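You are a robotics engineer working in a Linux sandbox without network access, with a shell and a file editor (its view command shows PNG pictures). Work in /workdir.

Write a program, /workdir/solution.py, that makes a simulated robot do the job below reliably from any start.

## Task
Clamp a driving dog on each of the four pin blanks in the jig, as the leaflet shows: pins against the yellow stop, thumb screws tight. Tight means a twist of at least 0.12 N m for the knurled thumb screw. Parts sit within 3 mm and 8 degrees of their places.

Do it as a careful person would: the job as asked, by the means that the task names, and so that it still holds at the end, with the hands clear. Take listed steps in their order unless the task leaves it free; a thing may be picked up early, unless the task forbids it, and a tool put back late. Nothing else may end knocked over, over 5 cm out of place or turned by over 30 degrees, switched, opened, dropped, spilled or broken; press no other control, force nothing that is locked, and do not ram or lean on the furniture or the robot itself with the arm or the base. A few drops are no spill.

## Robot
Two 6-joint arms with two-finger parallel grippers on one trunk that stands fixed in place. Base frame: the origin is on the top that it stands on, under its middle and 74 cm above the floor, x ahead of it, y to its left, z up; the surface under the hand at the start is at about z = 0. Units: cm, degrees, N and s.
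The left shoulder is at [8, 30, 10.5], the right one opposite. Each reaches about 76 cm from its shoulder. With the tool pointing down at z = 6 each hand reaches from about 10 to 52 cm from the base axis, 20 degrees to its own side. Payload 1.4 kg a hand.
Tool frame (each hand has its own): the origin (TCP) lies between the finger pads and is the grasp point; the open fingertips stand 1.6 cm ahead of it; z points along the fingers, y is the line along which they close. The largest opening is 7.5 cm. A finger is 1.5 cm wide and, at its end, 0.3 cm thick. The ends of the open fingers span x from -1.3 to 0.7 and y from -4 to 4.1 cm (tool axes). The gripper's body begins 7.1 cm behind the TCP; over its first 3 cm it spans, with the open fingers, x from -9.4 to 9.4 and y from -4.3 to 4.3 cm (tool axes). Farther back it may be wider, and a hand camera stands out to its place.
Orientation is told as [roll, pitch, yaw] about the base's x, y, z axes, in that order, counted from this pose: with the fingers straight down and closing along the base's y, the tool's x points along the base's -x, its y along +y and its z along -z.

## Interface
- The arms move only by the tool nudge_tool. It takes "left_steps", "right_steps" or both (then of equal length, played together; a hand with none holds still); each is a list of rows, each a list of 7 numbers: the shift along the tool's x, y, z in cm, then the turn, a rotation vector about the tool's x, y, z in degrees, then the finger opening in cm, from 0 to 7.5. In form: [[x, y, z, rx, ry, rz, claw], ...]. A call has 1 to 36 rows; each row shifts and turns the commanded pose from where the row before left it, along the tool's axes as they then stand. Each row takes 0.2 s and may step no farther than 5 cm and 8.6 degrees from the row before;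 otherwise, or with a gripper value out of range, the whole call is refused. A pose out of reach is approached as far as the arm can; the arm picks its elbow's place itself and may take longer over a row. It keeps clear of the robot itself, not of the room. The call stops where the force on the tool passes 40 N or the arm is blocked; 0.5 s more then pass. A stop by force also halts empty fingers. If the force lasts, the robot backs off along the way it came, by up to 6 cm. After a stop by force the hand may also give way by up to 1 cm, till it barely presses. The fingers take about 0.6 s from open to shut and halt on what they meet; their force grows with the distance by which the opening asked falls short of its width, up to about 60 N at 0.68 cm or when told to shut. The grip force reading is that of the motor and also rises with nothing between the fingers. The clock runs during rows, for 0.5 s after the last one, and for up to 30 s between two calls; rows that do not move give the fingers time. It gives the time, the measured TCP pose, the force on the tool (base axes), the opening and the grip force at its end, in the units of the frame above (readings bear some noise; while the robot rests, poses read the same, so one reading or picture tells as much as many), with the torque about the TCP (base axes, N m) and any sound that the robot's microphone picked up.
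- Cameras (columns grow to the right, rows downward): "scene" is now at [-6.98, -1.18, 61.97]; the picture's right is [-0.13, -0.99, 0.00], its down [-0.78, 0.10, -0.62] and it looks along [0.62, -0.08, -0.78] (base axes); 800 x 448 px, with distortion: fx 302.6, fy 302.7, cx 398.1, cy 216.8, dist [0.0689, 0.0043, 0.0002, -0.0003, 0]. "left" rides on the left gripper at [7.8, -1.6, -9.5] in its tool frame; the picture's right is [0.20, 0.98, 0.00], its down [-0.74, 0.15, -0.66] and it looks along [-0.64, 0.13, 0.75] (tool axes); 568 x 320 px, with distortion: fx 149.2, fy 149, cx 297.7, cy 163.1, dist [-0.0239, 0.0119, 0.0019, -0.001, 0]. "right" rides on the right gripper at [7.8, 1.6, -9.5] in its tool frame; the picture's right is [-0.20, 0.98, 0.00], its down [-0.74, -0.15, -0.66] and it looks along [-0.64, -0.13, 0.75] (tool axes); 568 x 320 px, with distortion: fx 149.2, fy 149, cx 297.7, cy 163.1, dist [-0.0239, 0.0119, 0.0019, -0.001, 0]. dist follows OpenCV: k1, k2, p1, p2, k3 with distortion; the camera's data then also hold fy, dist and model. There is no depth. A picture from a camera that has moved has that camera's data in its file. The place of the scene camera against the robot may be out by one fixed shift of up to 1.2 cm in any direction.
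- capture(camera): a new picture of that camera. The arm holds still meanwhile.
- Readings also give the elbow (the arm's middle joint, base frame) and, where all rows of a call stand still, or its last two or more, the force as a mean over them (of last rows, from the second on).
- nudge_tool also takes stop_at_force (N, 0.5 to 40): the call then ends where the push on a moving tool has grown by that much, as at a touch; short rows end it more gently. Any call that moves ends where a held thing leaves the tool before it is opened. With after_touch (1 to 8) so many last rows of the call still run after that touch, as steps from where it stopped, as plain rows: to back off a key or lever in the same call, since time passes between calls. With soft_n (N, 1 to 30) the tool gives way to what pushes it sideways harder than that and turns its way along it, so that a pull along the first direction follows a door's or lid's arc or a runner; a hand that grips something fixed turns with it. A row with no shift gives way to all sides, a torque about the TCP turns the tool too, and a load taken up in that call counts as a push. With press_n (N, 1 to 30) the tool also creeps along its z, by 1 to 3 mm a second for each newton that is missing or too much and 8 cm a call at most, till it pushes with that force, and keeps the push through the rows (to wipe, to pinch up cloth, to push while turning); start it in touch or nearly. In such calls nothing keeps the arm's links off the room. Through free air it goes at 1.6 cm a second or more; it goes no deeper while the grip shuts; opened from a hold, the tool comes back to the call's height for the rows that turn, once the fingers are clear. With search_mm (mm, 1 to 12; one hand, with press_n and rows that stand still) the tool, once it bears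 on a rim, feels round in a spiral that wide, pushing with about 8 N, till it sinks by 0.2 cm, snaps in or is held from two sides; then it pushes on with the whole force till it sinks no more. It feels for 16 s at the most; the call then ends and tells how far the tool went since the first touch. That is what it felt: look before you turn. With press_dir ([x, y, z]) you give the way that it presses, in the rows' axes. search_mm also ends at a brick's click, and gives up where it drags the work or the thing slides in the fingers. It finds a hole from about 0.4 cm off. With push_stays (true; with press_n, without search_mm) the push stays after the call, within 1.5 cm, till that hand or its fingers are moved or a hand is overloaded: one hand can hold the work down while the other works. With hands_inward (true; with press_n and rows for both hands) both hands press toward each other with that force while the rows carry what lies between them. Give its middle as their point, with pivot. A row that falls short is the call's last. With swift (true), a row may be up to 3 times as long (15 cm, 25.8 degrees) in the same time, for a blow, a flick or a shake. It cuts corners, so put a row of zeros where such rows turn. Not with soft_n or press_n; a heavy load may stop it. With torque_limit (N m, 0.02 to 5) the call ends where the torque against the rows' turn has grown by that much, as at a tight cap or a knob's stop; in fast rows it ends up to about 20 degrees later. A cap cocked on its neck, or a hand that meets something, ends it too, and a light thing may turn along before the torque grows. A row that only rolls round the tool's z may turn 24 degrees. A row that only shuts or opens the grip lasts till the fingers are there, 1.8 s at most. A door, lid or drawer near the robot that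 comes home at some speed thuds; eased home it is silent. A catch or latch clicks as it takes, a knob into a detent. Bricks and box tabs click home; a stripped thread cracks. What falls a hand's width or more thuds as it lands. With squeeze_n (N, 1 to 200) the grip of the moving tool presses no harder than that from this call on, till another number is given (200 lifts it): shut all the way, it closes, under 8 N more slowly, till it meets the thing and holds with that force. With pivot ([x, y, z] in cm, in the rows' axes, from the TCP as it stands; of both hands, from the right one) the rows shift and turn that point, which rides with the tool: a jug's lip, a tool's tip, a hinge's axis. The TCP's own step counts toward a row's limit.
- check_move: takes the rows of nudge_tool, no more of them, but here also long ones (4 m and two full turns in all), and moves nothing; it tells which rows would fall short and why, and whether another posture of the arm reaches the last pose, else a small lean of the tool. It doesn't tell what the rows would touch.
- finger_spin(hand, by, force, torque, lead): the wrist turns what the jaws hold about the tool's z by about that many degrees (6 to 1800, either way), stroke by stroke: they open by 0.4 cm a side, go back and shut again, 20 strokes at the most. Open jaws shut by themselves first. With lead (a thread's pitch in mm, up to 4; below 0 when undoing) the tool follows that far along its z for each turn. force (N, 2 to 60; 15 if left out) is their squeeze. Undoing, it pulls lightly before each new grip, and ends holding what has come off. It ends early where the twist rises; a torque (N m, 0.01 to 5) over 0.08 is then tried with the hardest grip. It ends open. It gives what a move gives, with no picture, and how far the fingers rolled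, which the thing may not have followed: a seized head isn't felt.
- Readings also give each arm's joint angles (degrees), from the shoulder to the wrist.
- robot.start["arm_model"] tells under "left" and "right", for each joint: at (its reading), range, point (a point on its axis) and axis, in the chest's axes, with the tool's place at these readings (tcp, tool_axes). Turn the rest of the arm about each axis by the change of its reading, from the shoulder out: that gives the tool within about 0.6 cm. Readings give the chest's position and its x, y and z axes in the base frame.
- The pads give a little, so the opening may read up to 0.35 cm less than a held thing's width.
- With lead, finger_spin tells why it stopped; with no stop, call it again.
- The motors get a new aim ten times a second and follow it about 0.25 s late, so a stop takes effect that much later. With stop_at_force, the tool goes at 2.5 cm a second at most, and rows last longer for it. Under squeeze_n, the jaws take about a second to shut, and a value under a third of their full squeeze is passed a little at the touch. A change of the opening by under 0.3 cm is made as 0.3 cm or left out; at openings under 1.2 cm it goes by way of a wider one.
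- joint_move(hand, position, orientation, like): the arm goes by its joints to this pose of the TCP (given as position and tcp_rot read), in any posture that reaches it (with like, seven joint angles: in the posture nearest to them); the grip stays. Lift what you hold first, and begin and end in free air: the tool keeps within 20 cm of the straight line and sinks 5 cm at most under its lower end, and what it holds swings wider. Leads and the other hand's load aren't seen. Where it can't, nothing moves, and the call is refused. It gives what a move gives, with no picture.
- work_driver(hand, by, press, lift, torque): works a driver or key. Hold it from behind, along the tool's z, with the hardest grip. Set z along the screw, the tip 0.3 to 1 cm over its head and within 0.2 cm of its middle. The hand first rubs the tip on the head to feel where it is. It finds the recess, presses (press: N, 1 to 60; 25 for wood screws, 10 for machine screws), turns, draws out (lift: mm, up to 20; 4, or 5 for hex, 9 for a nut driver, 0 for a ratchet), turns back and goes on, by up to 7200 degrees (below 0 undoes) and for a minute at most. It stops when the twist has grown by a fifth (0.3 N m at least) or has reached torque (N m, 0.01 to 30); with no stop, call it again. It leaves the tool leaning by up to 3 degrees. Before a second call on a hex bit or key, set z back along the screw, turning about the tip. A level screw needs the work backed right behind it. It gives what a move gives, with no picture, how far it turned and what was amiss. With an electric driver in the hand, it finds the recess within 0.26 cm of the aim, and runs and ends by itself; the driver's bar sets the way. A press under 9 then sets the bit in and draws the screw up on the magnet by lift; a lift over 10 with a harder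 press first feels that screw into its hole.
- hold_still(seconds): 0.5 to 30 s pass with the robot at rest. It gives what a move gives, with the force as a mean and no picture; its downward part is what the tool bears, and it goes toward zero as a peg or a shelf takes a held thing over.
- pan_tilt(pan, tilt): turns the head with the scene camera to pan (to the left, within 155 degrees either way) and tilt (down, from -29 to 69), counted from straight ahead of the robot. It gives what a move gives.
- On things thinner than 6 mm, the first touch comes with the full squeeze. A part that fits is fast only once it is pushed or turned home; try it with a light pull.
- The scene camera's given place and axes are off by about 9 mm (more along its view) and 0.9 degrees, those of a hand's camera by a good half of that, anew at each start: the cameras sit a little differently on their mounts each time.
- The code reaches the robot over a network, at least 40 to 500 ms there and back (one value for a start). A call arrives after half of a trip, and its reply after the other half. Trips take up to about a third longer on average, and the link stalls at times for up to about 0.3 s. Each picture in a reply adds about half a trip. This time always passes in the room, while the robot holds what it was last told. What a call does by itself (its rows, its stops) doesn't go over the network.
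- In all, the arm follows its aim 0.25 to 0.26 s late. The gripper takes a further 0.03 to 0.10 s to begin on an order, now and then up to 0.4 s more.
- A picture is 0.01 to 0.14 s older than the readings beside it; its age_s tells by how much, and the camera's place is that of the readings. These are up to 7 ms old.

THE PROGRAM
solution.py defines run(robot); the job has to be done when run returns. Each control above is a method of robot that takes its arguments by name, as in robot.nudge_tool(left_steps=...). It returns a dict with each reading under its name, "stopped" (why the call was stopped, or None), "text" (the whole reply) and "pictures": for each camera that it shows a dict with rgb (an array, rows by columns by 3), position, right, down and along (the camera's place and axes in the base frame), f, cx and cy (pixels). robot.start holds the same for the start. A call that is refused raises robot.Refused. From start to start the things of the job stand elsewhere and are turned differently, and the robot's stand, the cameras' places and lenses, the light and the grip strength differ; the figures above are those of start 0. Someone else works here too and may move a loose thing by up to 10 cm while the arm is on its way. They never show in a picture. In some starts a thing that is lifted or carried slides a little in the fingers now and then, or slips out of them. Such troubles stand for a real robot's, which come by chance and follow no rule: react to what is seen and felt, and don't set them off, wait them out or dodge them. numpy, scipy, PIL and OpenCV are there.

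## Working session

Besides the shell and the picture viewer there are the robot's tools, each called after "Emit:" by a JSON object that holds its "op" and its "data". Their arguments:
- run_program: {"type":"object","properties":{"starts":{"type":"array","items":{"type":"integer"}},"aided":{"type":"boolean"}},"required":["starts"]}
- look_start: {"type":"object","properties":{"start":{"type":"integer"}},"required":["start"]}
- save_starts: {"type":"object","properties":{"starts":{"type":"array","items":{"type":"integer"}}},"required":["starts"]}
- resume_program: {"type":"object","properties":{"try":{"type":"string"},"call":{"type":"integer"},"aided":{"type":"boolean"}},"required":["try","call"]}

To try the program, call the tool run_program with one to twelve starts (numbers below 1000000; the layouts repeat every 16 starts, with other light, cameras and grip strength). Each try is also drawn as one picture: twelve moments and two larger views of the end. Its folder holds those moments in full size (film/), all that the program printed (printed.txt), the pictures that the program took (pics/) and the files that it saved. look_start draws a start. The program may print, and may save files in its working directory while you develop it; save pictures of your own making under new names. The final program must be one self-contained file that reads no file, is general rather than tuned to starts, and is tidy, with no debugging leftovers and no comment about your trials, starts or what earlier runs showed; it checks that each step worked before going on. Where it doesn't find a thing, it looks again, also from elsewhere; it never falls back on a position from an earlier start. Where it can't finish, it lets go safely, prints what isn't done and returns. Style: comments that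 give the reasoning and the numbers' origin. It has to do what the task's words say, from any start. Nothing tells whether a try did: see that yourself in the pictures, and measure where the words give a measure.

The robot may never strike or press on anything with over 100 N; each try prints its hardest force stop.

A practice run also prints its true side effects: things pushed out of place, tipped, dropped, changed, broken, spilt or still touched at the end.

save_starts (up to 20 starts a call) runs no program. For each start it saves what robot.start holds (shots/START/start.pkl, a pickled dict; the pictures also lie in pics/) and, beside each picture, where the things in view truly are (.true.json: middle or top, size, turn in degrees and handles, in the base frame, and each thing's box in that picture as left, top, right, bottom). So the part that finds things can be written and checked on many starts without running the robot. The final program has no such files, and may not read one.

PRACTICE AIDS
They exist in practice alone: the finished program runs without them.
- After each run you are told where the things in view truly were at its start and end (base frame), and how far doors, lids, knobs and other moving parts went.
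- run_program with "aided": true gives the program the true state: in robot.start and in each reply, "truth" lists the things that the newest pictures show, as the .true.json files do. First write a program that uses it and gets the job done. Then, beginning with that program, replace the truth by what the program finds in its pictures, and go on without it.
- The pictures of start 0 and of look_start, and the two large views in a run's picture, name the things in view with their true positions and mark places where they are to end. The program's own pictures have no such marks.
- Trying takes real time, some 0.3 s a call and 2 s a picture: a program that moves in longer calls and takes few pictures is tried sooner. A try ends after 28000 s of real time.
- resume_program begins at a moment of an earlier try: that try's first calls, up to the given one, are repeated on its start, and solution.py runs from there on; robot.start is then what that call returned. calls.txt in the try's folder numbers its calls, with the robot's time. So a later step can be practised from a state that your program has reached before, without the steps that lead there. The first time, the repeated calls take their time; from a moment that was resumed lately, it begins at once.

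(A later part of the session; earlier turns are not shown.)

Emit:
{"op": "run_program", "data": {"starts": [204,205,209,211,216,217,218,219,220,221,222,223]}}

```text
start 204: the program ran to its end; ended at 1865 s after 731 calls; force stops 0; side effects: none; picture: runs/032_start204/film.png
truly, at the start (base frame, cm): tailed driving dog middle [24.8, -59.3, 3.7], turned -102.0 degrees; plain pin blank middle [21.7, -0.7, 2.6], turned -102.0 degrees; tailed driving dog middle [23.5, -65.5, 3.7], turned -102.0 degrees; plain pin blank middle [20.8, -4.8, 2.6], turned -102.0 degrees; tailed driving dog middle [31.1, -60.6, 3.7], turned -102.0 degrees; plain pin blank middle [19.9, -8.9, 2.6], turned -102.0 degrees; tailed driving dog middle [29.8, -66.9, 3.7], turned -102.0 degrees; plain pin blank middle [19.0, -13.0, 2.6], turned -102.0 degrees; knurled thumb screw middle [7.5, -56.6, 1.8], turned -89.0 degrees; knurled thumb screw middle [7.5, -61.8, 1.8], turned -89.0 degrees; knurled thumb screw middle [12.7, -56.6, 1.8], turned -89.0 degrees; knurled thumb screw middle [12.7, -61.8, 1.8], turned -89.0 degrees; screw block middle [10.1, -59.2, 0.9], turned -89.0 degrees; dog block middle [27.3, -63.1, 1.4], turned -102.0 degrees; brown crate middle [57.0, 15.5, 5.2], turned -87.0 degrees; pin rest middle [20.4, -6.9, 1.4], turned -102.0 degrees
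truly, at the end (base frame, cm): plain pin blank middle [20.0, -33.5, 5.6], turned 90.0 degrees; tailed driving dog middle [25.4, -40.5, 4.3], turned -91.0 degrees; plain pin blank middle [20.0, -26.5, 5.6], turned 90.0 degrees; tailed driving dog middle [25.4, -33.5, 4.3], turned -90.0 degrees; plain pin blank middle [20.0, -40.5, 5.6], turned -90.0 degrees; tailed driving dog middle [25.4, -47.5, 4.3], turned -92.0 degrees; plain pin blank middle [20.0, -47.5, 5.6], turned -90.0 degrees; knurled thumb screw middle [25.4, -40.5, 7.6], turned -32.0 degrees; knurled thumb screw middle [25.4, -47.5, 7.6], turned -42.0 degrees; knurled thumb screw middle [25.4, -33.5, 7.6], turned -21.0 degrees; pin rest middle [20.4, -6.9, 1.4], turned -102.0 degrees; brown crate middle [57.0, 15.5, 5.2], turned -87.0 degrees; leaflet middle [47.3, -27.3, 13.3], turned -82.0 degrees
Done: 4 of 4 dogs seated, 4 of 4 pins against the stop, 4 of 4 screws tight
calls 731 views 217 real 2512 cpu 411

start 205: the program ran to its end; ended at 2636 s after 1107 calls; force stops 0; side effects: none; picture: runs/032_start205/film.png
truly, at the start (base frame, cm): tailed driving dog middle [34.0, -37.9, 3.7], turned -95.0 degrees; plain pin blank middle [33.8, 25.9, 2.6], turned -100.0 degrees; tailed driving dog middle [33.5, -44.3, 3.7], turned -95.0 degrees; plain pin blank middle [33.1, 21.8, 2.6], turned -100.0 degrees; tailed driving dog middle [40.4, -38.5, 3.7], turned -95.0 degrees; plain pin blank middle [32.3, 17.7, 2.6], turned -100.0 degrees; tailed driving dog middle [39.8, -44.9, 3.7], turned -95.0 degrees; plain pin blank middle [31.5, 13.5, 2.6], turned -100.0 degrees; knurled thumb screw middle [19.8, -41.2, 1.8], turned -116.0 degrees; knurled thumb screw middle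 [17.5, -45.8, 1.8], turned -116.0 degrees; knurled thumb screw middle [24.4, -43.5, 1.8], turned -116.0 degrees; knurled thumb screw middle [22.1, -48.2, 1.8], turned -116.0 degrees; screw block middle [21.0, -44.7, 0.9], turned -116.0 degrees; pin rest middle [32.7, 19.7, 1.4], turned -100.0 degrees; dog block middle [36.9, -41.4, 1.4], turned -95.0 degrees; brown crate middle [67.0, 35.5, 5.2], turned -87.0 degrees
truly, at the end (base frame, cm): tailed driving dog middle [35.4, -13.5, 4.3], turned -89.0 degrees; plain pin blank middle [30.0, -6.5, 5.6], turned -90.0 degrees; tailed driving dog middle [35.4, -6.5, 4.3], turned 91.0 degrees; plain pin blank middle [30.0, -13.5, 5.6], turned -90.0 degrees; tailed driving dog middle [35.4, -20.5, 4.3], turned 91.0 degrees; plain pin blank middle [30.0, -27.5, 5.6], turned -90.0 degrees; tailed driving dog middle [35.4, -27.5, 4.3], turned 90.0 degrees; plain pin blank middle [30.0, -20.5, 5.6], turned 90.0 degrees; knurled thumb screw middle [35.4, -20.5, 7.6], turned -59.0 degrees; knurled thumb screw middle [35.4, -13.5, 7.6], turned -30.0 degrees; knurled thumb screw middle [35.4, -27.5, 7.6], turned -79.0 degrees; knurled thumb screw middle [35.4, -6.5, 7.6], turned -30.0 degrees; screw block middle [21.0, -44.7, 0.9], turned -116.0 degrees; dog block middle [36.9, -41.4, 1.4], turned -95.0 degrees; pin rest middle [32.7, 19.7, 1.4], turned -100.0 degrees
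Trouble with a dog: the dog does not find its hole
Done: 4 of 4 dogs seated, 4 of 4 pins against the stop, 4 of 4 screws tight
calls 1107 views 343 real 3078 cpu 514

start 209: the program ran to its end; ended at 1794 s after 730 calls; force stops 0; side effects: none; picture: runs/032_start209/film.png
truly, at the start (base frame, cm): tailed driving dog middle [34.8, -43.9, 3.7], turned -92.0 degrees; plain pin blank middle [27.8, 26.2, 2.6], turned -83.0 degrees; tailed driving dog middle [34.5, -50.3, 3.7], turned -92.0 degrees; plain pin blank middle [28.3, 22.0, 2.6], turned -83.0 degrees; tailed driving dog middle [41.2, -44.2, 3.7], turned -92.0 degrees; plain pin blank middle [28.8, 17.9, 2.6], turned -83.0 degrees; tailed driving dog middle [40.9, -50.6, 3.7], turned -92.0 degrees; plain pin blank middle [29.3, 13.7, 2.6], turned -83.0 degrees; knurled thumb screw middle [23.0, -39.0, 1.8], turned -92.0 degrees; knurled thumb screw middle [22.8, -44.2, 1.8], turned -92.0 degrees; knurled thumb screw middle [28.2, -39.2, 1.8], turned -92.0 degrees; knurled thumb screw middle [28.0, -44.4, 1.8], turned -92.0 degrees; pin rest middle [28.6, 19.9, 1.4], turned -83.0 degrees; screw block middle [25.5, -41.7, 0.9], turned -92.0 degrees; dog block middle [37.8, -47.3, 1.4], turned -92.0 degrees; brown crate middle [67.0, 35.5, 5.2], turned -87.0 degrees
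truly, at the end (base frame, cm): tailed driving dog middle [35.4, -27.5, 4.3], turned -92.0 degrees; plain pin blank middle [30.0, -13.5, 5.6], turned -90.0 degrees; tailed driving dog middle [35.4, -13.5, 4.3], turned 91.0 degrees; plain pin blank middle [30.0, -6.5, 5.6], turned -90.0 degrees; tailed driving dog middle [35.4, -20.5, 4.3], turned 89.0 degrees; plain pin blank middle [30.0, -20.5, 5.6], turned -90.0 degrees; tailed driving dog middle [35.4, -6.5, 4.3], turned 91.0 degrees; plain pin blank middle [30.0, -27.5, 5.6], turned -90.0 degrees; knurled thumb screw middle [35.4, -20.5, 7.6], turned -51.0 degrees; knurled thumb screw middle [35.4, -27.5, 7.6], turned -62.0 degrees; knurled thumb screw middle [35.4, -6.5, 7.6], turned -29.0 degrees; knurled thumb screw middle [35.4, -13.5, 7.6], turned -28.0 degrees; screw block middle [25.6, -41.8, 0.9], turned -93.0 degrees; dog block middle [37.8, -47.3, 1.4], turned -92.0 degrees; pin rest middle [28.6, 19.8, 1.4], turned -83.0 degrees
Done: 4 of 4 dogs seated, 4 of 4 pins against the stop, 4 of 4 screws tight
calls 730 views 216 real 2293 cpu 331

start 211: the program ran to its end; ended at 1938 s after 821 calls; force stops 0; side effects: none; picture: runs/032_start211/film.png
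truly, at the start (base frame, cm): tailed driving dog middle [23.4, -60.8, 3.7], turned -73.0 degrees; plain pin blank middle [22.0, -0.7, 2.6], turned -97.0 degrees; tailed driving dog middle [25.3, -66.9, 3.7], turned -73.0 degrees; plain pin blank middle [21.4, -4.8, 2.6], turned -97.0 degrees; tailed driving dog middle [29.5, -58.9, 3.7], turned -73.0 degrees; plain pin blank middle [20.9, -9.0, 2.6], turned -97.0 degrees; tailed driving dog middle [31.4, -65.0, 3.7], turned -73.0 degrees; plain pin blank middle [20.4, -13.2, 2.6], turned -97.0 degrees; knurled thumb screw middle [2.2, -53.4, 1.8], turned -99.0 degrees; knurled thumb screw middle [1.4, -58.5, 1.8], turned -99.0 degrees; knurled thumb screw middle [7.3, -54.2, 1.8], turned -99.0 degrees; knurled thumb screw middle [6.5, -59.3, 1.8], turned -99.0 degrees; leaflet middle [49.2, -47.6, 13.3], turned -92.0 degrees; brown crate middle [57.0, 15.5, 5.2], turned -87.0 degrees; pin rest middle [21.2, -6.9, 1.4], turned -97.0 degrees; dog block middle [27.4, -62.9, 1.4], turned -73.0 degrees
truly, at the end (base frame, cm): tailed driving dog middle [25.4, -33.5, 4.3], turned -89.0 degrees; plain pin blank middle [20.0, -33.5, 5.6], turned 90.0 degrees; tailed driving dog middle [25.4, -40.5, 4.3], turned -89.0 degrees; plain pin blank middle [20.0, -40.5, 5.6], turned -90.0 degrees; tailed driving dog middle [25.4, -26.5, 4.3], turned 88.0 degrees; plain pin blank middle [20.0, -47.5, 5.6], turned -90.0 degrees; tailed driving dog middle [25.4, -47.5, 4.3], turned -89.0 degrees; plain pin blank middle [20.0, -26.5, 5.6], turned -90.0 degrees; knurled thumb screw middle [25.4, -33.5, 7.6], turned -20.0 degrees; knurled thumb screw middle [25.4, -47.5, 7.6], turned -50.0 degrees; knurled thumb screw middle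 [25.4, -26.5, 7.6], turned -11.0 degrees; knurled thumb screw middle [25.4, -40.5, 7.6], turned -39.0 degrees; pin rest middle [21.2, -7.0, 1.4], turned -97.0 degrees; brown crate middle [57.0, 15.5, 5.2], turned -87.0 degrees
Trouble with a pin: the pin does not reach the stop
Done: 4 of 4 dogs seated, 4 of 4 pins against the stop, 4 of 4 screws tight
calls 821 views 244 real 2328 cpu 304

start 216: the program ran to its end; ended at 1958 s after 777 calls; force stops 0; side effects: none; picture: runs/032_start216/film.png
truly, at the start (base frame, cm): tailed driving dog middle [34.5, -42.9, 3.7], turned -77.0 degrees; plain pin blank middle [29.1, 32.0, 2.6], turned -117.0 degrees; tailed driving dog middle [35.9, -49.2, 3.7], turned -77.0 degrees; plain pin blank middle [27.2, 28.2, 2.6], turned -117.0 degrees; tailed driving dog middle [40.7, -41.5, 3.7], turned -77.0 degrees; plain pin blank middle [25.3, 24.5, 2.6], turned -117.0 degrees; tailed driving dog middle [42.1, -47.7, 3.7], turned -77.0 degrees; plain pin blank middle [23.3, 20.8, 2.6], turned -117.0 degrees; knurled thumb screw middle [15.2, -37.0, 1.8], turned -92.0 degrees; knurled thumb screw middle [15.0, -42.2, 1.8], turned -92.0 degrees; knurled thumb screw middle [20.4, -37.3, 1.8], turned -92.0 degrees; knurled thumb screw middle [20.2, -42.4, 1.8], turned -92.0 degrees; pin rest middle [26.2, 26.4, 1.4], turned -117.0 degrees; screw block middle [17.7, -39.7, 0.9], turned -92.0 degrees; dog block middle [38.3, -45.3, 1.4], turned -77.0 degrees; brown crate middle [67.0, 35.5, 5.2], turned -87.0 degrees
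truly, at the end (base frame, cm): tailed driving dog middle [35.4, -27.5, 4.3], turned -89.0 degrees; plain pin blank middle [30.0, -20.5, 5.6], turned -90.0 degrees; tailed driving dog middle [35.4, -13.5, 4.3], turned 91.0 degrees; plain pin blank middle [30.0, -6.5, 5.6], turned -90.0 degrees; tailed driving dog middle [35.4, -20.5, 4.3], turned 91.0 degrees; plain pin blank middle [30.0, -13.5, 5.6], turned -90.0 degrees; tailed driving dog middle [35.4, -6.5, 4.3], turned 91.0 degrees; plain pin blank middle [30.0, -27.5, 5.6], turned -90.0 degrees; knurled thumb screw middle [35.4, -20.5, 7.6], turned -118.0 degrees; knurled thumb screw middle [35.4, -27.5, 7.6], turned -130.0 degrees; knurled thumb screw middle [35.4, -6.5, 7.6], turned -9.0 degrees; knurled thumb screw middle [35.4, -13.5, 7.6], turned -19.0 degrees; screw block middle [17.7, -39.7, 0.9], turned -93.0 degrees; dog block middle [38.3, -45.3, 1.4], turned -77.0 degrees
Trouble with a screw: the fingers do not get round the screw
Done: 4 of 4 dogs seated, 4 of 4 pins against the stop, 4 of 4 screws tight
calls 777 views 222 real 2342 cpu 329

start 217: the program ran to its end; ended at 1705 s after 746 calls; force stops 0; side effects: none; picture: runs/032_start217/film.png
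truly, at the start (base frame, cm): tailed driving dog middle [35.2, -38.6, 3.7], turned -102.0 degrees; plain pin blank middle [31.8, 28.4, 2.6], turned -118.0 degrees; tailed driving dog middle [33.9, -44.9, 3.7], turned -102.0 degrees; plain pin blank middle [29.8, 24.7, 2.6], turned -118.0 degrees; tailed driving dog middle [41.5, -40.0, 3.7], turned -102.0 degrees; plain pin blank middle [27.8, 21.0, 2.6], turned -118.0 degrees; tailed driving dog middle [40.2, -46.2, 3.7], turned -102.0 degrees; plain pin blank middle [25.8, 17.3, 2.6], turned -118.0 degrees; knurled thumb screw middle [22.3, -37.4, 1.8], turned -111.0 degrees; knurled thumb screw middle [20.4, -42.3, 1.8], turned -111.0 degrees; knurled thumb screw middle [27.1, -39.3, 1.8], turned -111.0 degrees; knurled thumb screw middle [25.3, -44.2, 1.8], turned -111.0 degrees; pin rest middle [28.8, 22.8, 1.4], turned -118.0 degrees; screw block middle [23.8, -40.8, 0.9], turned -111.0 degrees; dog block middle [37.7, -42.4, 1.4], turned -102.0 degrees; brown crate middle [67.0, 35.5, 5.2], turned -87.0 degrees
truly, at the end (base frame, cm): tailed driving dog middle [35.4, -27.5, 4.3], turned 90.0 degrees; plain pin blank middle [30.0, -20.5, 5.6], turned -90.0 degrees; tailed driving dog middle [35.4, -6.5, 4.3], turned 91.0 degrees; plain pin blank middle [30.0, -6.5, 5.6], turned -90.0 degrees; tailed driving dog middle [35.4, -13.5, 4.3], turned -88.0 degrees; plain pin blank middle [30.0, -13.5, 5.6], turned -90.0 degrees; tailed driving dog middle [35.4, -20.5, 4.3], turned 91.0 degrees; plain pin blank middle [30.0, -27.5, 5.6], turned 90.0 degrees; knurled thumb screw middle [35.4, -27.5, 7.6], turned -80.0 degrees; knurled thumb screw middle [35.4, -20.5, 7.6], turned -49.0 degrees; knurled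 thumb screw middle [35.4, -13.5, 7.6], turned -58.0 degrees; knurled thumb screw middle [35.4, -6.5, 7.6], turned -40.0 degrees; screw block middle [23.8, -40.8, 0.9], turned -111.0 degrees; dog block middle [37.7, -42.4, 1.4], turned -102.0 degrees; pin rest middle [28.8, 22.8, 1.4], turned -118.0 degrees
Done: 4 of 4 dogs seated, 4 of 4 pins against the stop, 4 of 4 screws tight
calls 746 views 215 real 2050 cpu 270

start 218: the program ran to its end; ended at 2054 s after 789 calls; force stops 0; side effects: none; picture: runs/032_start218/film.png
truly, at the start (base frame, cm): tailed driving dog middle [34.5, -43.9, 3.7], turned -98.0 degrees; plain pin blank middle [30.3, 29.4, 2.6], turned -82.0 degrees; tailed driving dog middle [33.6, -50.3, 3.7], turned -98.0 degrees; plain pin blank middle [30.9, 25.2, 2.6], turned -82.0 degrees; tailed driving dog middle [40.9, -44.9, 3.7], turned -98.0 degrees; plain pin blank middle [31.5, 21.0, 2.6], turned -82.0 degrees; tailed driving dog middle [39.9, -51.2, 3.7], turned -98.0 degrees; plain pin blank middle [32.1, 16.9, 2.6], turned -82.0 degrees; knurled thumb screw middle [18.4, -42.2, 1.8], turned -65.0 degrees; knurled thumb screw middle [20.6, -46.9, 1.8], turned -65.0 degrees; knurled thumb screw middle [23.1, -39.9, 1.8], turned -65.0 degrees; knurled thumb screw middle [25.3, -44.6, 1.8], turned -65.0 degrees; pin rest middle [31.2, 23.1, 1.4], turned -82.0 degrees; screw block middle [21.8, -43.4, 0.9], turned -65.0 degrees; dog block middle [37.2, -47.6, 1.4], turned -98.0 degrees; brown crate middle [67.0, 35.5, 5.2], turned -87.0 degrees
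truly, at the end (base frame, cm): tailed driving dog middle [35.4, -20.5, 4.3], turned 91.0 degrees; plain pin blank middle [30.0, -6.5, 5.6], turned -90.0 degrees; tailed driving dog middle [35.4, -6.5, 4.3], turned 90.0 degrees; plain pin blank middle [30.0, -20.5, 5.6], turned -90.0 degrees; tailed driving dog middle [35.4, -27.5, 4.3], turned 90.0 degrees; plain pin blank middle [30.0, -13.5, 5.6], turned -90.0 degrees; tailed driving dog middle [35.4, -13.5, 4.3], turned 91.0 degrees; plain pin blank middle [30.0, -27.5, 5.6], turned -90.0 degrees; knurled thumb screw middle [35.4, -13.5, 7.6], turned 61.0 degrees; knurled thumb screw middle [35.4, -27.5, 7.6], turned -10.0 degrees; knurled thumb screw middle [35.4, -20.5, 7.6], turned -19.0 degrees; knurled thumb screw middle [35.4, -6.5, 7.6], turned 9.0 degrees; screw block middle [21.9, -43.4, 0.9], turned -64.0 degrees; dog block middle [37.2, -47.6, 1.4], turned -98.0 degrees; pin rest middle [31.2, 23.1, 1.4], turned -82.0 degrees
Trouble with a screw: right arm: out of reach
Trouble with a screw: right arm: out of reach
Done: 4 of 4 dogs seated, 4 of 4 pins against the stop, 4 of 4 screws tight
calls 789 views 222 real 2278 cpu 289

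start 219: the program ran to its end; ended at 1897 s after 771 calls; force stops 0; side effects: none; picture: runs/032_start219/film.png
truly, at the start (base frame, cm): tailed driving dog middle [35.2, -39.7, 3.7], turned -107.0 degrees; plain pin blank middle [24.7, 33.4, 2.6], turned -67.0 degrees; tailed driving dog middle [33.3, -45.8, 3.7], turned -107.0 degrees; plain pin blank middle [26.4, 29.5, 2.6], turned -67.0 degrees; tailed driving dog middle [41.3, -41.6, 3.7], turned -107.0 degrees; plain pin blank middle [28.1, 25.6, 2.6], turned -67.0 degrees; tailed driving dog middle [39.4, -47.7, 3.7], turned -107.0 degrees; plain pin blank middle [29.7, 21.8, 2.6], turned -67.0 degrees; knurled thumb screw middle [14.2, -40.8, 1.8], turned -79.0 degrees; knurled thumb screw middle [15.2, -45.9, 1.8], turned -79.0 degrees; knurled thumb screw middle [19.3, -39.8, 1.8], turned -79.0 degrees; knurled thumb screw middle [20.3, -44.9, 1.8], turned -79.0 degrees; screw block middle [17.3, -42.9, 0.9], turned -79.0 degrees; pin rest middle [27.2, 27.6, 1.4], turned -67.0 degrees; dog block middle [37.3, -43.7, 1.4], turned -107.0 degrees; brown crate middle [67.0, 35.5, 5.2], turned -87.0 degrees
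truly, at the end (base frame, cm): tailed driving dog middle [35.4, -27.5, 4.3], turned 91.0 degrees; plain pin blank middle [30.0, -6.5, 5.6], turned -90.0 degrees; tailed driving dog middle [35.4, -6.5, 4.3], turned 89.0 degrees; plain pin blank middle [30.0, -13.5, 5.6], turned -90.0 degrees; tailed driving dog middle [35.4, -20.5, 4.3], turned 92.0 degrees; plain pin blank middle [30.0, -20.5, 5.6], turned -90.0 degrees; tailed driving dog middle [35.4, -13.5, 4.3], turned -92.0 degrees; plain pin blank middle [30.0, -27.5, 5.6], turned -90.0 degrees; knurled thumb screw middle [35.4, -13.5, 7.6], turned 29.0 degrees; knurled thumb screw middle [35.4, -27.5, 7.6], turned -19.0 degrees; knurled thumb screw middle [35.4, -20.5, 7.6], turned -79.0 degrees; knurled thumb screw middle [35.4, -6.5, 7.6], turned -1.0 degrees; screw block middle [17.2, -42.8, 0.9], turned -78.0 degrees; dog block middle [37.3, -43.7, 1.4], turned -107.0 degrees; pin rest middle [27.3, 27.4, 1.4], turned -67.0 degrees; leaflet middle [59.0, -23.0, 13.3], turned -86.0 degrees
Trouble with a screw: right arm: out of reach
Done: 4 of 4 dogs seated, 4 of 4 pins against the stop, 4 of 4 screws tight
calls 771 views 222 real 2237 cpu 294

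start 220: the program ran to its end; ended at 1865 s after 765 calls; force stops 0; side effects: none; picture: runs/032_start220/film.png
truly, at the start (base frame, cm): tailed driving dog middle [24.8, -59.3, 3.7], turned -102.0 degrees; plain pin blank middle [21.7, -0.7, 2.6], turned -102.0 degrees; tailed driving dog middle [23.5, -65.5, 3.7], turned -102.0 degrees; plain pin blank middle [20.8, -4.8, 2.6], turned -102.0 degrees; tailed driving dog middle [31.1, -60.6, 3.7], turned -102.0 degrees; plain pin blank middle [19.9, -8.9, 2.6], turned -102.0 degrees; tailed driving dog middle [29.8, -66.9, 3.7], turned -102.0 degrees; plain pin blank middle [19.0, -13.0, 2.6], turned -102.0 degrees; knurled thumb screw middle [7.5, -56.6, 1.8], turned -89.0 degrees; knurled thumb screw middle [7.5, -61.8, 1.8], turned -89.0 degrees; knurled thumb screw middle [12.7, -56.6, 1.8], turned -89.0 degrees; knurled thumb screw middle [12.7, -61.8, 1.8], turned -89.0 degrees; screw block middle [10.1, -59.2, 0.9], turned -89.0 degrees; dog block middle [27.3, -63.1, 1.4], turned -102.0 degrees; brown crate middle [57.0, 15.5, 5.2], turned -87.0 degrees; pin rest middle [20.4, -6.9, 1.4], turned -102.0 degrees
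truly, at the end (base frame, cm): tailed driving dog middle [25.4, -33.5, 4.3], turned -88.0 degrees; plain pin blank middle [20.0, -26.5, 5.6], turned 90.0 degrees; tailed driving dog middle [25.4, -26.5, 4.3], turned 90.0 degrees; plain pin blank middle [20.0, -33.5, 5.6], turned 90.0 degrees; tailed driving dog middle [25.4, -40.5, 4.3], turned -90.0 degrees; plain pin blank middle [20.0, -40.5, 5.6], turned 90.0 degrees; tailed driving dog middle [25.4, -47.5, 4.3], turned -90.0 degrees; plain pin blank middle [20.0, -47.5, 5.6], turned 90.0 degrees; knurled thumb screw middle [25.4, -26.5, 7.6], turned 1.0 degrees; knurled thumb screw middle [25.4, -40.5, 7.6], turned -39.0 degrees; knurled thumb screw middle [25.4, -33.5, 7.6], turned -20.0 degrees; knurled thumb screw middle [25.4, -47.5, 7.6], turned -50.0 degrees; pin rest middle [20.4, -6.9, 1.4], turned -102.0 degrees; brown crate middle [57.0, 15.5, 5.2], turned -87.0 degrees; leaflet middle [47.3, -27.3, 13.3], turned -82.0 degrees
Done: 4 of 4 dogs seated, 4 of 4 pins against the stop, 4 of 4 screws tight
calls 765 views 229 real 2398 cpu 374

start 221: the program ran to its end; ended at 1698 s after 756 calls; force stops 0; side effects: none; picture: runs/032_start221/film.png
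truly, at the start (base frame, cm): tailed driving dog middle [34.0, -37.9, 3.7], turned -95.0 degrees; plain pin blank middle [33.8, 25.9, 2.6], turned -100.0 degrees; tailed driving dog middle [33.5, -44.3, 3.7], turned -95.0 degrees; plain pin blank middle [33.1, 21.8, 2.6], turned -100.0 degrees; tailed driving dog middle [40.4, -38.5, 3.7], turned -95.0 degrees; plain pin blank middle [32.3, 17.7, 2.6], turned -100.0 degrees; tailed driving dog middle [39.8, -44.9, 3.7], turned -95.0 degrees; plain pin blank middle [31.5, 13.5, 2.6], turned -100.0 degrees; knurled thumb screw middle [19.8, -41.2, 1.8], turned -116.0 degrees; knurled thumb screw middle [17.5, -45.8, 1.8], turned -116.0 degrees; knurled thumb screw middle [24.4, -43.5, 1.8], turned -116.0 degrees; knurled thumb screw middle [22.1, -48.2, 1.8], turned -116.0 degrees; screw block middle [21.0, -44.7, 0.9], turned -116.0 degrees; pin rest middle [32.7, 19.7, 1.4], turned -100.0 degrees; dog block middle [36.9, -41.4, 1.4], turned -95.0 degrees; brown crate middle [67.0, 35.5, 5.2], turned -87.0 degrees
truly, at the end (base frame, cm): tailed driving dog middle [35.4, -27.5, 4.3], turned 92.0 degrees; plain pin blank middle [30.0, -13.5, 5.6], turned -90.0 degrees; tailed driving dog middle [35.4, -6.5, 4.3], turned 88.0 degrees; plain pin blank middle [30.0, -6.5, 5.6], turned -90.0 degrees; tailed driving dog middle [35.4, -13.5, 4.3], turned -90.0 degrees; plain pin blank middle [30.0, -27.5, 5.6], turned -90.0 degrees; tailed driving dog middle [35.4, -20.5, 4.3], turned 91.0 degrees; plain pin blank middle [30.0, -20.5, 5.6], turned 90.0 degrees; knurled thumb screw middle [35.4, -27.5, 7.6], turned -79.0 degrees; knurled thumb screw middle [35.4, -13.5, 7.6], turned -30.0 degrees; knurled thumb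 screw middle [35.4, -20.5, 7.6], turned -60.0 degrees; knurled thumb screw middle [35.4, -6.5, 7.6], turned -33.0 degrees; screw block middle [20.9, -44.6, 0.9], turned -116.0 degrees; dog block middle [36.9, -41.4, 1.4], turned -95.0 degrees; pin rest middle [32.7, 19.6, 1.4], turned -100.0 degrees
Done: 4 of 4 dogs seated, 4 of 4 pins against the stop, 4 of 4 screws tight
calls 756 views 219 real 2138 cpu 288

start 222: the program ran to its end; ended at 2207 s after 885 calls; force stops 0; side effects: none; picture: runs/032_start222/film.png
truly, at the start (base frame, cm): tailed driving dog middle [15.6, -6.2, 3.7], turned -166.0 degrees; plain pin blank middle [79.7, 13.2, 2.6], turned -161.0 degrees; tailed driving dog middle [9.4, -7.8, 3.7], turned -166.0 degrees; plain pin blank middle [75.7, 11.8, 2.6], turned -161.0 degrees; tailed driving dog middle [17.1, -12.4, 3.7], turned -166.0 degrees; plain pin blank middle [71.8, 10.4, 2.6], turned -161.0 degrees; tailed driving dog middle [10.9, -14.0, 3.7], turned -166.0 degrees; plain pin blank middle [67.8, 9.0, 2.6], turned -161.0 degrees; knurled thumb screw middle [25.1, 17.9, 1.8], turned -180.0 degrees; knurled thumb screw middle [19.9, 17.9, 1.8], turned -180.0 degrees; knurled thumb screw middle [25.1, 12.7, 1.8], turned -180.0 degrees; knurled thumb screw middle [19.9, 12.7, 1.8], turned -180.0 degrees; screw block middle [22.5, 15.3, 0.9], turned -180.0 degrees; dog block middle [13.3, -10.1, 1.4], turned -166.0 degrees; pin rest middle [73.8, 11.1, 1.4], turned -161.0 degrees
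truly, at the end (base frame, cm): tailed driving dog middle [53.5, -5.4, 4.3], turned -180.0 degrees; plain pin blank middle [53.5, 0.0, 5.6], turned -180.0 degrees; tailed driving dog middle [39.5, -5.4, 4.3], turned -179.0 degrees; plain pin blank middle [46.5, 0.0, 5.6], turned -180.0 degrees; tailed driving dog middle [46.5, -5.4, 4.3], turned 180.0 degrees; plain pin blank middle [32.5, 0.0, 5.6], turned -180.0 degrees; tailed driving dog middle [32.5, -5.4, 4.3], turned -179.0 degrees; plain pin blank middle [39.5, 0.0, 5.6], turned 180.0 degrees; knurled thumb screw middle [53.5, -5.4, 7.6], turned 140.0 degrees; knurled thumb screw middle [39.5, -5.4, 7.6], turned 149.0 degrees; knurled thumb screw middle [46.5, -5.4, 7.6], turned 150.0 degrees; knurled thumb screw middle [32.5, -5.4, 7.6], turned 161.0 degrees; screw block middle [22.5, 15.4, 0.9], turned -180.0 degrees; dog block middle [13.3, -10.1, 1.4], turned -166.0 degrees
Done: 4 of 4 dogs seated, 4 of 4 pins against the stop, 4 of 4 screws tight
calls 885 views 241 real 2467 cpu 350

start 223: the program ran to its end; ended at 4239 s after 2366 calls; force stops 0; side effects: none; picture: runs/032_start223/film.png
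truly, at the start (base frame, cm): tailed driving dog middle [20.2, -5.9, 3.7], turned 175.0 degrees; plain pin blank middle [81.1, 12.4, 2.6], turned 169.0 degrees; tailed driving dog middle [13.9, -5.3, 3.7], turned 175.0 degrees; plain pin blank middle [77.0, 13.2, 2.6], turned 169.0 degrees; tailed driving dog middle [19.7, -12.3, 3.7], turned 175.0 degrees; plain pin blank middle [72.9, 14.0, 2.6], turned 169.0 degrees; tailed driving dog middle [13.3, -11.7, 3.7], turned 175.0 degrees; plain pin blank middle [68.7, 14.7, 2.6], turned 169.0 degrees; knurled thumb screw middle [24.4, 19.1, 1.8], turned -172.0 degrees; knurled thumb screw middle [19.3, 18.4, 1.8], turned -172.0 degrees; knurled thumb screw middle [25.2, 13.9, 1.8], turned -172.0 degrees; knurled thumb screw middle [20.0, 13.2, 1.8], turned -172.0 degrees; screw block middle [22.2, 16.2, 0.9], turned -172.0 degrees; leaflet middle [54.4, -23.5, 13.3], turned -174.0 degrees; dog block middle [16.8, -8.8, 1.4], turned 175.0 degrees; pin rest middle [74.9, 13.6, 1.4], turned 169.0 degrees
truly, at the end (base frame, cm): tailed driving dog middle [53.5, -5.4, 4.3], turned 180.0 degrees; plain pin blank middle [53.5, 0.0, 5.6], turned -180.0 degrees; tailed driving dog middle [32.5, -5.4, 4.3], turned 179.0 degrees; plain pin blank middle [48.3, 10.1, 3.6], turned 176.0 degrees; tailed driving dog middle [45.2, 4.4, 7.8], turned -4.0 degrees; plain pin blank middle [39.5, 0.0, 5.6], turned -180.0 degrees; tailed driving dog middle [39.5, -5.4, 4.3], turned 180.0 degrees; plain pin blank middle [32.5, 0.0, 5.6], turned 0.0 degrees; knurled thumb screw middle [32.5, -5.4, 7.6], turned 168.0 degrees; knurled thumb screw middle [46.3, 2.9, 4.3], turned 30.0 degrees; knurled thumb screw middle [25.2, 14.1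, 1.8], turned -170.0 degrees; knurled thumb screw middle [39.5, -5.4, 7.6], turned 159.0 degrees; screw block middle [22.2, 16.2, 0.9], turned -171.0 degrees; dog block middle [16.8, -8.8, 1.4], turned 175.0 degrees; leaflet middle [54.4, -23.5, 13.3], turned -174.0 degrees
Trouble with a screw: the screw does not find its hole
Trouble with a screw: the screw does not find its hole
Trouble with a screw: the screw does not find its hole
Trouble with a screw: the screw that was lost is not found
Trouble with a screw: the screw that was lost is not found
Trouble with a screw: the screw that was lost is not found
Trouble with a screw: the screw that was lost is not found
Trouble with a screw: the screw that was lost is not found
Trouble with a screw: the screw that was lost is not found
Trouble with a screw: left arm: out of reach
NOT done; only 4 of 4 dogs seated, 4 of 4 pins against the stop, 2 of 4 screws tight
calls 2366 views 425 real 4880 cpu 1398
```

```bash
cd /workdir; cat dev/ctx.sh; grep -n -E "^PLAN screw|ENTER|RECOVER|STOPPED|PUTBACK|SETDOWN|HUNT|FOUND|TURN|TEXT|resync" runs/032_start223/log.txt | sed -n '/PLAN screw/,$p' | cut -c1-150 | awk '/ENTER/{printf "%s ",$NF; e=1; next}{if(e)print ""; e=0; print}' | head -50
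```

```text
#!/bin/bash
# ctx.sh run_start k n [width]: the n log lines before the k-th RECOVER
L=/workdir/runs/$1/log.txt; at=$(grep -n '^RECOVER' $L | sed -n "$2p" | cut -d: -f1)
head -n $at $L | grep -v 'fingers q\|^SAVED\|TEXT stopped\|^STOPPED' | sed 's/ lead \[.*//; s/\[ */[/g; s/  */ /g; s/ tw / t/; s/in jig/@/' | tail -n $3 | cut -c1-${4:-150}
642:PLAN screw 3 -> -10.5 left w=2.18 hold [-0.32  0.27  1.18] z [ 0.22 -0.13 -0.97]
665:   resync
671:   resync
0.86 
708:TURN left 19 z [-0.07  0.16 -0.98]
714:   resync
858:STOPPED stopped in row 6 (left hand): the torque grew by the amount asked; the commanded pose is now the measured one
859:   TEXT stopped in row 6 (left hand): the torque grew by the amount asked; the commanded pose is now the measured one
860:   resync
868:STOPPED stopped in row 4 (left hand): the torque grew by the amount asked; the commanded pose is now the measured one
869:   TEXT stopped in row 4 (left hand): the torque grew by the amount asked; the commanded pose is now the measured one
870:   resync
883:PLAN screw 0 -> -3.5 right w=2.18 hold [-0.29 -0.49  1.12] z [ 0.14  0.36 -0.92]
908:   resync
0.71 
936:TURN right 25 z [-0.06 -0.06 -1.  ]
1051:STOPPED stopped in row 11 (right hand): the torque grew by the amount asked; the commanded pose is now the measured one
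1052:   TEXT stopped in row 11 (right hand): the torque grew by the amount asked; the commanded pose is now the measured one
1053:   resync
1061:STOPPED stopped in row 4 (right hand): the torque grew by the amount asked; the commanded pose is now the measured one
1062:   TEXT stopped in row 4 (right hand): the torque grew by the amount asked; the commanded pose is now the measured one
1063:   resync
1076:PLAN screw 2 -> 3.5 right w=2.18 hold [-0.29 -0.49  1.12] z [ 0.14  0.36 -0.92]
1109:   resync
0.61 
1152:   resync
1154:   resync
1156:   resync
1158:   resync
1160:   resync
1162:   resync
1164:   resync
1166:   resync
1174:   resync
1176:   resync
1178:   resync
1180:   resync
1182:   resync
1184:   resync
1186:   resync
1188:   resync
1190:   resync
1199:   resync
0.59 
1228:   resync
1234:   resync
1236:   resync
1238:   resync
1240:   resync
1242:   resync
```

```bash
cd /workdir; sed -n '1100,1232p' runs/032_start223/log.txt | grep -v 'fingers q\|resync' | sed 's/ lead \[.*//; s/\[ */[/g; s/  */ /g; s/ tw / t/; s/in jig/@/' | cut -c1-150 | head -75; grep -n -E "ENTER|RECOVER|STOPPED|PUTBACK|SETDOWN|HUNT|FOUND" runs/032_start223/log.txt | awk -F: '$1>1100' | cut -c1-150 | awk '/ENTER/{printf "%s ",$NF; e=1; next}{if(e)print ""; e=0; print}' | head -14
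```

```text
 move right n=6 short [0.03 0.26 -0.31 0.36 0. 0.05] q [65.6 34. 73.3 49.5 87.7 -1.3] t-0.02 w 2.09
-- view 170 right call 602 [24.52 13.51 6.57]
 screw block q=0.79 n=166 s=0.3 moved [-0.02 0. 0.03 0.05 -0.01 0.04] z 0.0
 screw q=0.59 n=26 s=0.2 moved [0.01 0. 0.01 0.37 -0.25 -0. ] @ [-19.34 -17.73 5.57] [0.71 -0.38 57.29]
 move right n=9 short [0.22 0.21 -0.38 0.17 -0.19 -0.02] q [30.8 34. 54.7 69.4 90. 2. ] t0.06 w 2.07
-- view 171 right call 604 [45.09 -5.88 14.97]
 jig q=0.64 n=671 s=1.3 moved [-0.08 -0.05 0.01 -0.04 0.09 0.16] z -0.01
 dog q=0.75 n=55 s=0.6 moved [0.01 0.01 -0. -0.05 0.07 0.36] @ [-0. 3.5 5.63] [57.3 -0.31 0.32]
 screw q=0.52 n=21 s=0.1 moved [0. -0.01 0. 0.19 -0.11 -0. ] @ [0.63 2.91 14. ] [-0.52 -0.63 57.29]
 move right n=2 short [0.15 -0.23 -1.06 -0.13 -0.04 0. ] q [31. 35.7 57.5 66.4 89.5 1.5] t0.02 w 2.07
-- view 172 right call 607 [45.41 -5.59 12.41]
 jig q=0.67 n=726 s=3.9 moved [0.07 0.02 -0.01 -0.05 0.04 -0.08] z -0.01
 dog q=0.69 n=57 s=0.1 moved [0. 0. 0. 0.09 -0.03 0.11] @ [-0. 3.5 5.64] [57.3 -0.21 0.41]
 screw q=0.67 n=18 s=0.0 moved [-0. -0. 0. 0.08 -0.05 -0. ] @ [0.19 3.14 11.44] [-1.08 0.77 57.28]
 move right n=6 short [-0.14 -0.26 0.01 0.06 -0. -0.07] q [31.3 33.9 63.4 60.3 89.5 1.5] t-0.03 w 2.07
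-- view 173 right call 609 [45.65 -5.19 11.28]
 jig q=0.68 n=751 s=3.2 moved [0.05 0.03 0.02 0.01 0.04 -0.05] z -0.01
 dog q=0.73 n=60 s=0.6 moved [0.01 0.01 0. -0.08 -0.01 0.24] @ [0. 3.51 5.64] [57.3 0.03 0.46]
 screw q=0.62 n=23 s=1.4 moved [-0.01 -0.02 0.09 -2.2 1.3 0. ] @ [-0.19 3.4 10.39] [-1.37 1.31 57.27]
 move right n=1 short [0. 0. 0. 0.12 0.02 -0. ] q [31.3 33.9 63.4 60. 90. 1.6] t-0.01 w 2.07
 move right n=1 short [0. -0. 0. 0.01 0. 0. ] q [31.2 33.9 63.4 60.2 89.9 1.5] t-0.03 w 2.07
 trim left 0.039
-- view 174 right call 612 [45.78 -5.17 11.29]
 jig q=0.69 n=739 s=1.0 moved [-0. 0.01 0. 0.01 0.03 0.01] z -0.01
 dog q=0.69 n=57 s=0.2 moved [0. 0. 0. -0.03 0.02 0.12] @ [0. 3.51 5.64] [57.3 0.14 0.44]
 screw q=0.61 n=23 s=0.3 moved [-0. -0.01 0. -0.66 0.37 0. ] @ [-0.13 3.54 10.42] [-1.97 1.57 57.24]
 move right n=1 short [-0. 0. -0. -0.04 -0. -0. ] q [31.3 33.9 63.4 60.1 90.1 1.6] t0.03 w 2.07
 trim left 0.037
-- view 175 right call 614 [45.78 -5.19 11.28]
 jig q=0.69 n=741 s=0.6 moved [0. 0.01 -0.01 0.01 0.01 -0.01] z -0.01
 dog q=0.72 n=59 s=0.1 moved [0. 0. 0. 0.05 -0.04 0.1 ] @ [0. 3.51 5.64] [57.3 0.25 0.49]
 screw q=0.55 n=23 s=0.2 moved [-0. -0. 0. -0.37 0.2 -0. ] @ [-0.12 3.54 10.42] [-2.28 1.88 57.22]
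 move right n=1 short [-0. 0. 0. -0.12 0. 0. ] q [31.3 33.9 63.4 60.1 90.2 1.5] t-0.01 w 2.07
 move right n=1 short [0. 0. -0. 0.01 0. 0. ] q [31.3 33.8 63.4 60. 90.1 1.5] t-0.05 w 2.07
 trim left 0.008
-- view 176 right call 617 [45.82 -5.17 11.3 ]
 jig q=0.67 n=746 s=2.8 moved [0.01 -0. -0.01 -0.01 -0. -0.01] z -0.01
 dog q=0.71 n=57 s=0.2 moved [0. -0. -0. 0.06 -0.02 0.03] @ [0. 3.51 5.64] [57.3 0.28 0.53]
 screw q=0.71 n=20 s=0.1 moved [-0. 0. 0. -0.17 0.07 -0. ] @ [-0.14 3.59 10.45] [-2.39 1.88 57.22]
 trim left 0.015
 move right n=5 short [-0. 0.3 0. 0. -0. 0. ] q [31.3 35.5 63.4 60. 90.2 1.5] t-0.03 w 2.07
-- view 177 right call 619 [45.83 -5.15 10.05]
 jig q=0.67 n=790 s=0.1 moved [-0. -0.01 -0.05 -0.06 0.01 -0.02] z -0.01
 dog q=0.55 n=52 s=0.7 moved [-0.01 0. 0.01 -0.01 -0.05 -0.01] @ [0. 3.51 5.64] [57.3 0.26 0.56]
 screw q=0.53 n=15 s=0.0 moved [-0. 0. 0. -0.08 0.04 -0. ] @ [-0.13 3.58 9.22] [-3.28 3.25 57.11]
 ENTER depth 0.61
 move right n=8 short [0.05 -0.63 -0.03 -0.64 0.03 0.17] q [30.8 29.8 71.5 53.5 89.3 0.8] t-0.01 w 2.07
-- view 178 right call 621 [45.49 -5.46 10.76]
 jig q=0.69 n=752 s=2.1 moved [0. 0.08 0.05 0.11 0.08 -0.06] z -0.01
 dog NOT SEEN q=0.33 n=53 s=0.0
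 screw q=0.66 n=23 s=0.1 moved [-0. -0. 0. -0.14 0.08 -0. ] @ [0.1 3.22 9.87] [-0.95 0.25 57.29]
 move right n=1 short [-0. 0. -0. -0.87 0.05 -0. ] q [30.9 29.9 71.6 53.5 89.4 0.8] t-0.01 w 2.07
 move right n=1 short [-0. -0. -0. -0.86 0. 0. ] q [30.9 29.9 71.6 53.5 89.4 0.8] t0.03 w 2.07
 move right n=1 short [0. 0. -0. -0.76 0. 0. ] q [30.9 29.9 71.7 53.4 89.4 0.8] t0.04 w 2.07
 move right n=1 short [-0. 0. -0. -0.9 -0. -0. ] q [31. 29.9 71.7 53.4 89.4 0.8] t-0.01 w 2.07
 move right n=1 short [-0. -0. -0. -0.86 0. -0. ] q [31. 29.9 71.7 53.4 89.4 0.8] t-0.01 w 2.07
 move right n=1 short [0. -0. -0. -0.86 0. 0. ] q [30.9 29.9 71.8 53.3 89.4 0.8] t-0.04 w 2.07
 move right n=1 short [-0. -0. -0. -0.85 -0. -0. ] q [31. 29.9 71.8 53.3 89.4 0.8] t-0.01 w 2.07
 move right n=1 short [-0. -0. -0. -0.84 0. -0. ] q [31. 30. 71.8 53.3 89.4 0.8] t0.02 w 2.07
 move right n=1 short [-0. 0. -0. -0.65 0. -0. ] q [31. 29.9 72. 53. 89.4 0.8] t0.01 w 2.07
 trim left 0.409
-- view 179 right call 639 [45.43 -5.47 10.4 ]
 jig q=0.66 n=763 s=5.6 moved [0.05 -0.02 -0.04 -0.08 -0.05 -0.04] z -0.0
 dog q=0.44 n=54 s=0.1 moved [0. -0. -0. 0.05 -0.03 0.09] @ [0. 3.51 5.64] [57.3 0.37 0.57]
 screw q=0.65 n=20 s=0.0 moved [-0. 0. -0. -0.09 0.04 -0. ] @ [0.09 3.23 9.6 ] [-1.1 0.35 57.29]
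 move right n=1 short [0. -0. -0. -0.72 0.06 0. ] q [31. 30. 72.1 52.9 89.4 0.8] t0.0 w 2.07
 move right n=1 short [0. 0. -0. -0.73 0.08 0. ] q [30.9 29.9 72.2 52.9 89.4 0.8] t0.02 w 2.07
 move right n=1 short [-0. -0. -0. -0.76 0.06 -0. ] q [30.9 30. 72.2 52.9 89.4 0.8] t-0.01 w 2.07
 move right n=1 short [-0. -0. -0. -0.76 0.01 -0. ] q [31. 30. 72.2 52.8 89.4 0.8] t0.02 w 2.07
 move right n=1 short [-0. 0. 0. -0.8 0.02 -0. ] q [31. 30. 72.2 52.9 89.5 0.8] t0.0 w 2.07
 move right n=1 short [-0. -0. -0. -0.75 0.14 -0. ] q [31. 30. 72.2 52.9 89.5 0.8] t-0.01 w 2.07
 move right n=1 short [-0. 0. -0. -0.71 0.14 -0. ] q [31. 30. 72.3 52.8 89.5 0.8] t0.03 w 2.07
 move right n=1 short [-0. -0. -0. -0.76 0.14 -0. ] q [31. 30. 72.3 52.7 89.5 0.8] t-0.01 w 2.07
 move right n=1 short [-0. -0. 0. -0.76 0.13 -0. ] q [31. 30. 72.3 52.7 89.5 0.8] t0.0 w 2.07
 trim left 0.365
0.61 0.59 0.61 0.61 0.60 0.60 0.61 0.62 0.61 0.60 0.61 0.59 
1874:RECOVER the screw does not find its hole ['fit_next', 'fit_next', 'place', 'insert']
0.61 0.60 0.59 0.59 0.57 0.59 0.60 0.60 0.59 0.56 0.58 0.59 
2668:RECOVER the screw does not find its hole ['fit_next', 'fit_next', 'place', 'insert']
2671:PUTBACK
-0.00 -0.11 -0.08 0.61 0.61 0.61 0.60 0.60 0.58 0.58 0.59 0.57 0.58 0.57 0.57 0.57 
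3459:RECOVER the screw does not find its hole ['fit_next', 'fit_next', 'place', 'insert']
3462:PUTBACK
3463:STOPPED stopped in row 7 (right hand): the held thing left the tool; the commanded pose is now the measured one
3467:HUNT screw [31.89 13.76 10.99]
3554:RECOVER the screw that was lost is not found ['fit_next', 'hunt']
3557:HUNT screw [31.89 13.76  1.  ]
3638:RECOVER the screw that was lost is not found ['fit_next', 'hunt']
3641:HUNT screw [31.89 13.76  1.  ]
```

```bash
cd /workdir; for f in runs/032*/log.txt; do echo -n "$(basename $(dirname $f)): "; grep -E "^PLAN|ENTER" $f | awk '/^PLAN/{printf "| %s ", substr($2,1,1); next}{printf "%s ", $3}' | sed 's/| p //g' | cut -c1-260; echo; done | grep -v '^$'; grep -E "^PLAN dog|ENTER|RECOVER|   dog |trim" runs/032_start205/log.txt | sed 's/\[ */[/g; s/  */ /g; s/in jig/@/' | awk '/PLAN/{p++} {print p": "$0}' | grep -n "" | sed -n '1,400p' | grep -E "PLAN|RECOVER"
```

```text
032_start204: | d 1.05 | d 0.88 | d 1.04 | d 0.84 | s 0.77 | s 0.76 | s 0.80 | s 0.83 
032_start205: | d 0.63 | d 0.84 | d -0.09 -0.12 -0.14 -0.17 -0.15 -0.15 -0.21 -0.19 -0.22 0.94 | d -0.15 -0.17 -0.09 -0.13 -0.13 -0.10 -0.21 -0.13 -0.16 -0.13 -0.17 -0.14 -0.23 -0.23 -0.19 -0.24 -0.21 -0.21 -0.24 -0.22 -0.24 0.98 | s 0.80 | s 0.81 | s 0.84 | s 0.68 
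032_start209: | d 0.82 | d 0.88 | d 0.90 | d 0.76 | s 0.79 | s 0.80 | s 0.79 | s 0.82 
032_start211: | d -0.09 -0.10 0.77 | d 0.97 | d 0.91 | d 0.85 | s 0.77 | s 0.73 | s 0.77 | s 0.76 
032_start216: | d 0.99 | d 0.80 | d 0.93 | d 0.98 | s | s 0.71 | s 0.80 | s 0.70 | s 0.80 
032_start217: | d 0.74 | d 0.66 | d 0.97 | d 0.75 | s 0.77 | s 0.77 | s 0.78 | s 0.76 
032_start218: | d 0.83 | d 1.14 | d 0.90 | d 0.89 | s 0.79 | s | s 0.75 | s 0.76 | s | s 0.75 
032_start219: | d 0.75 | d 0.90 | d 1.00 | d 0.87 | s 0.75 | s | s 0.76 | s 0.62 0.74 | s 0.77 
032_start220: | d 1.02 | d 1.01 | d 0.85 | d 0.90 | s 0.73 | s 0.74 | s 0.29 0.64 | s 0.75 
032_start221: | d 0.78 | d 1.04 | d 0.79 | d 0.88 | s 0.65 | s 0.77 | s 0.76 | s 0.75 
032_start222: | d 0.13 0.76 | d 1.05 | d 0.64 | d 0.01 0.96 | s 0.74 | s 0.73 | s 0.70 | s 0.73 
032_start223: | d 0.73 | d 1.11 | d 0.07 1.00 | d 1.31 | s 0.86 | s 0.71 | s 0.61 0.59 0.61 0.61 0.60 0.60 0.61 0.62 0.61 0.60 0.61 0.59 0.61 0.60 0.59 0.59 0.57 0.59 0.60 0.60 0.59 0.56 0.58 0.59 -0.00 -0.11 -0.08 0.61 | s 0.61 0.61 0.60 0.60 0.58 0.58 0.59 0.57 0.58 0.57 
1:1: PLAN dog 3 -> 3.5 right w=1.38 hold [0. 0.2 1.2] z [-0. 0. -1.]
24:2: PLAN dog 1 -> 10.5 right w=1.38 hold [-0. -0.35 1.16] z [-0.01 -0.13 -0.99]
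43:3: PLAN dog 2 -> -3.5 right w=1.38 hold [0. 0.2 1.2] z [0. 0. -1.]
136:4: PLAN dog 0 -> -10.5 right w=1.38 hold [0. 0.2 1.2] z [0. 0. -1.]
240:4: RECOVER the dog does not find its hole ['fit_next', 'fit_next', 'place', 'insert']
```

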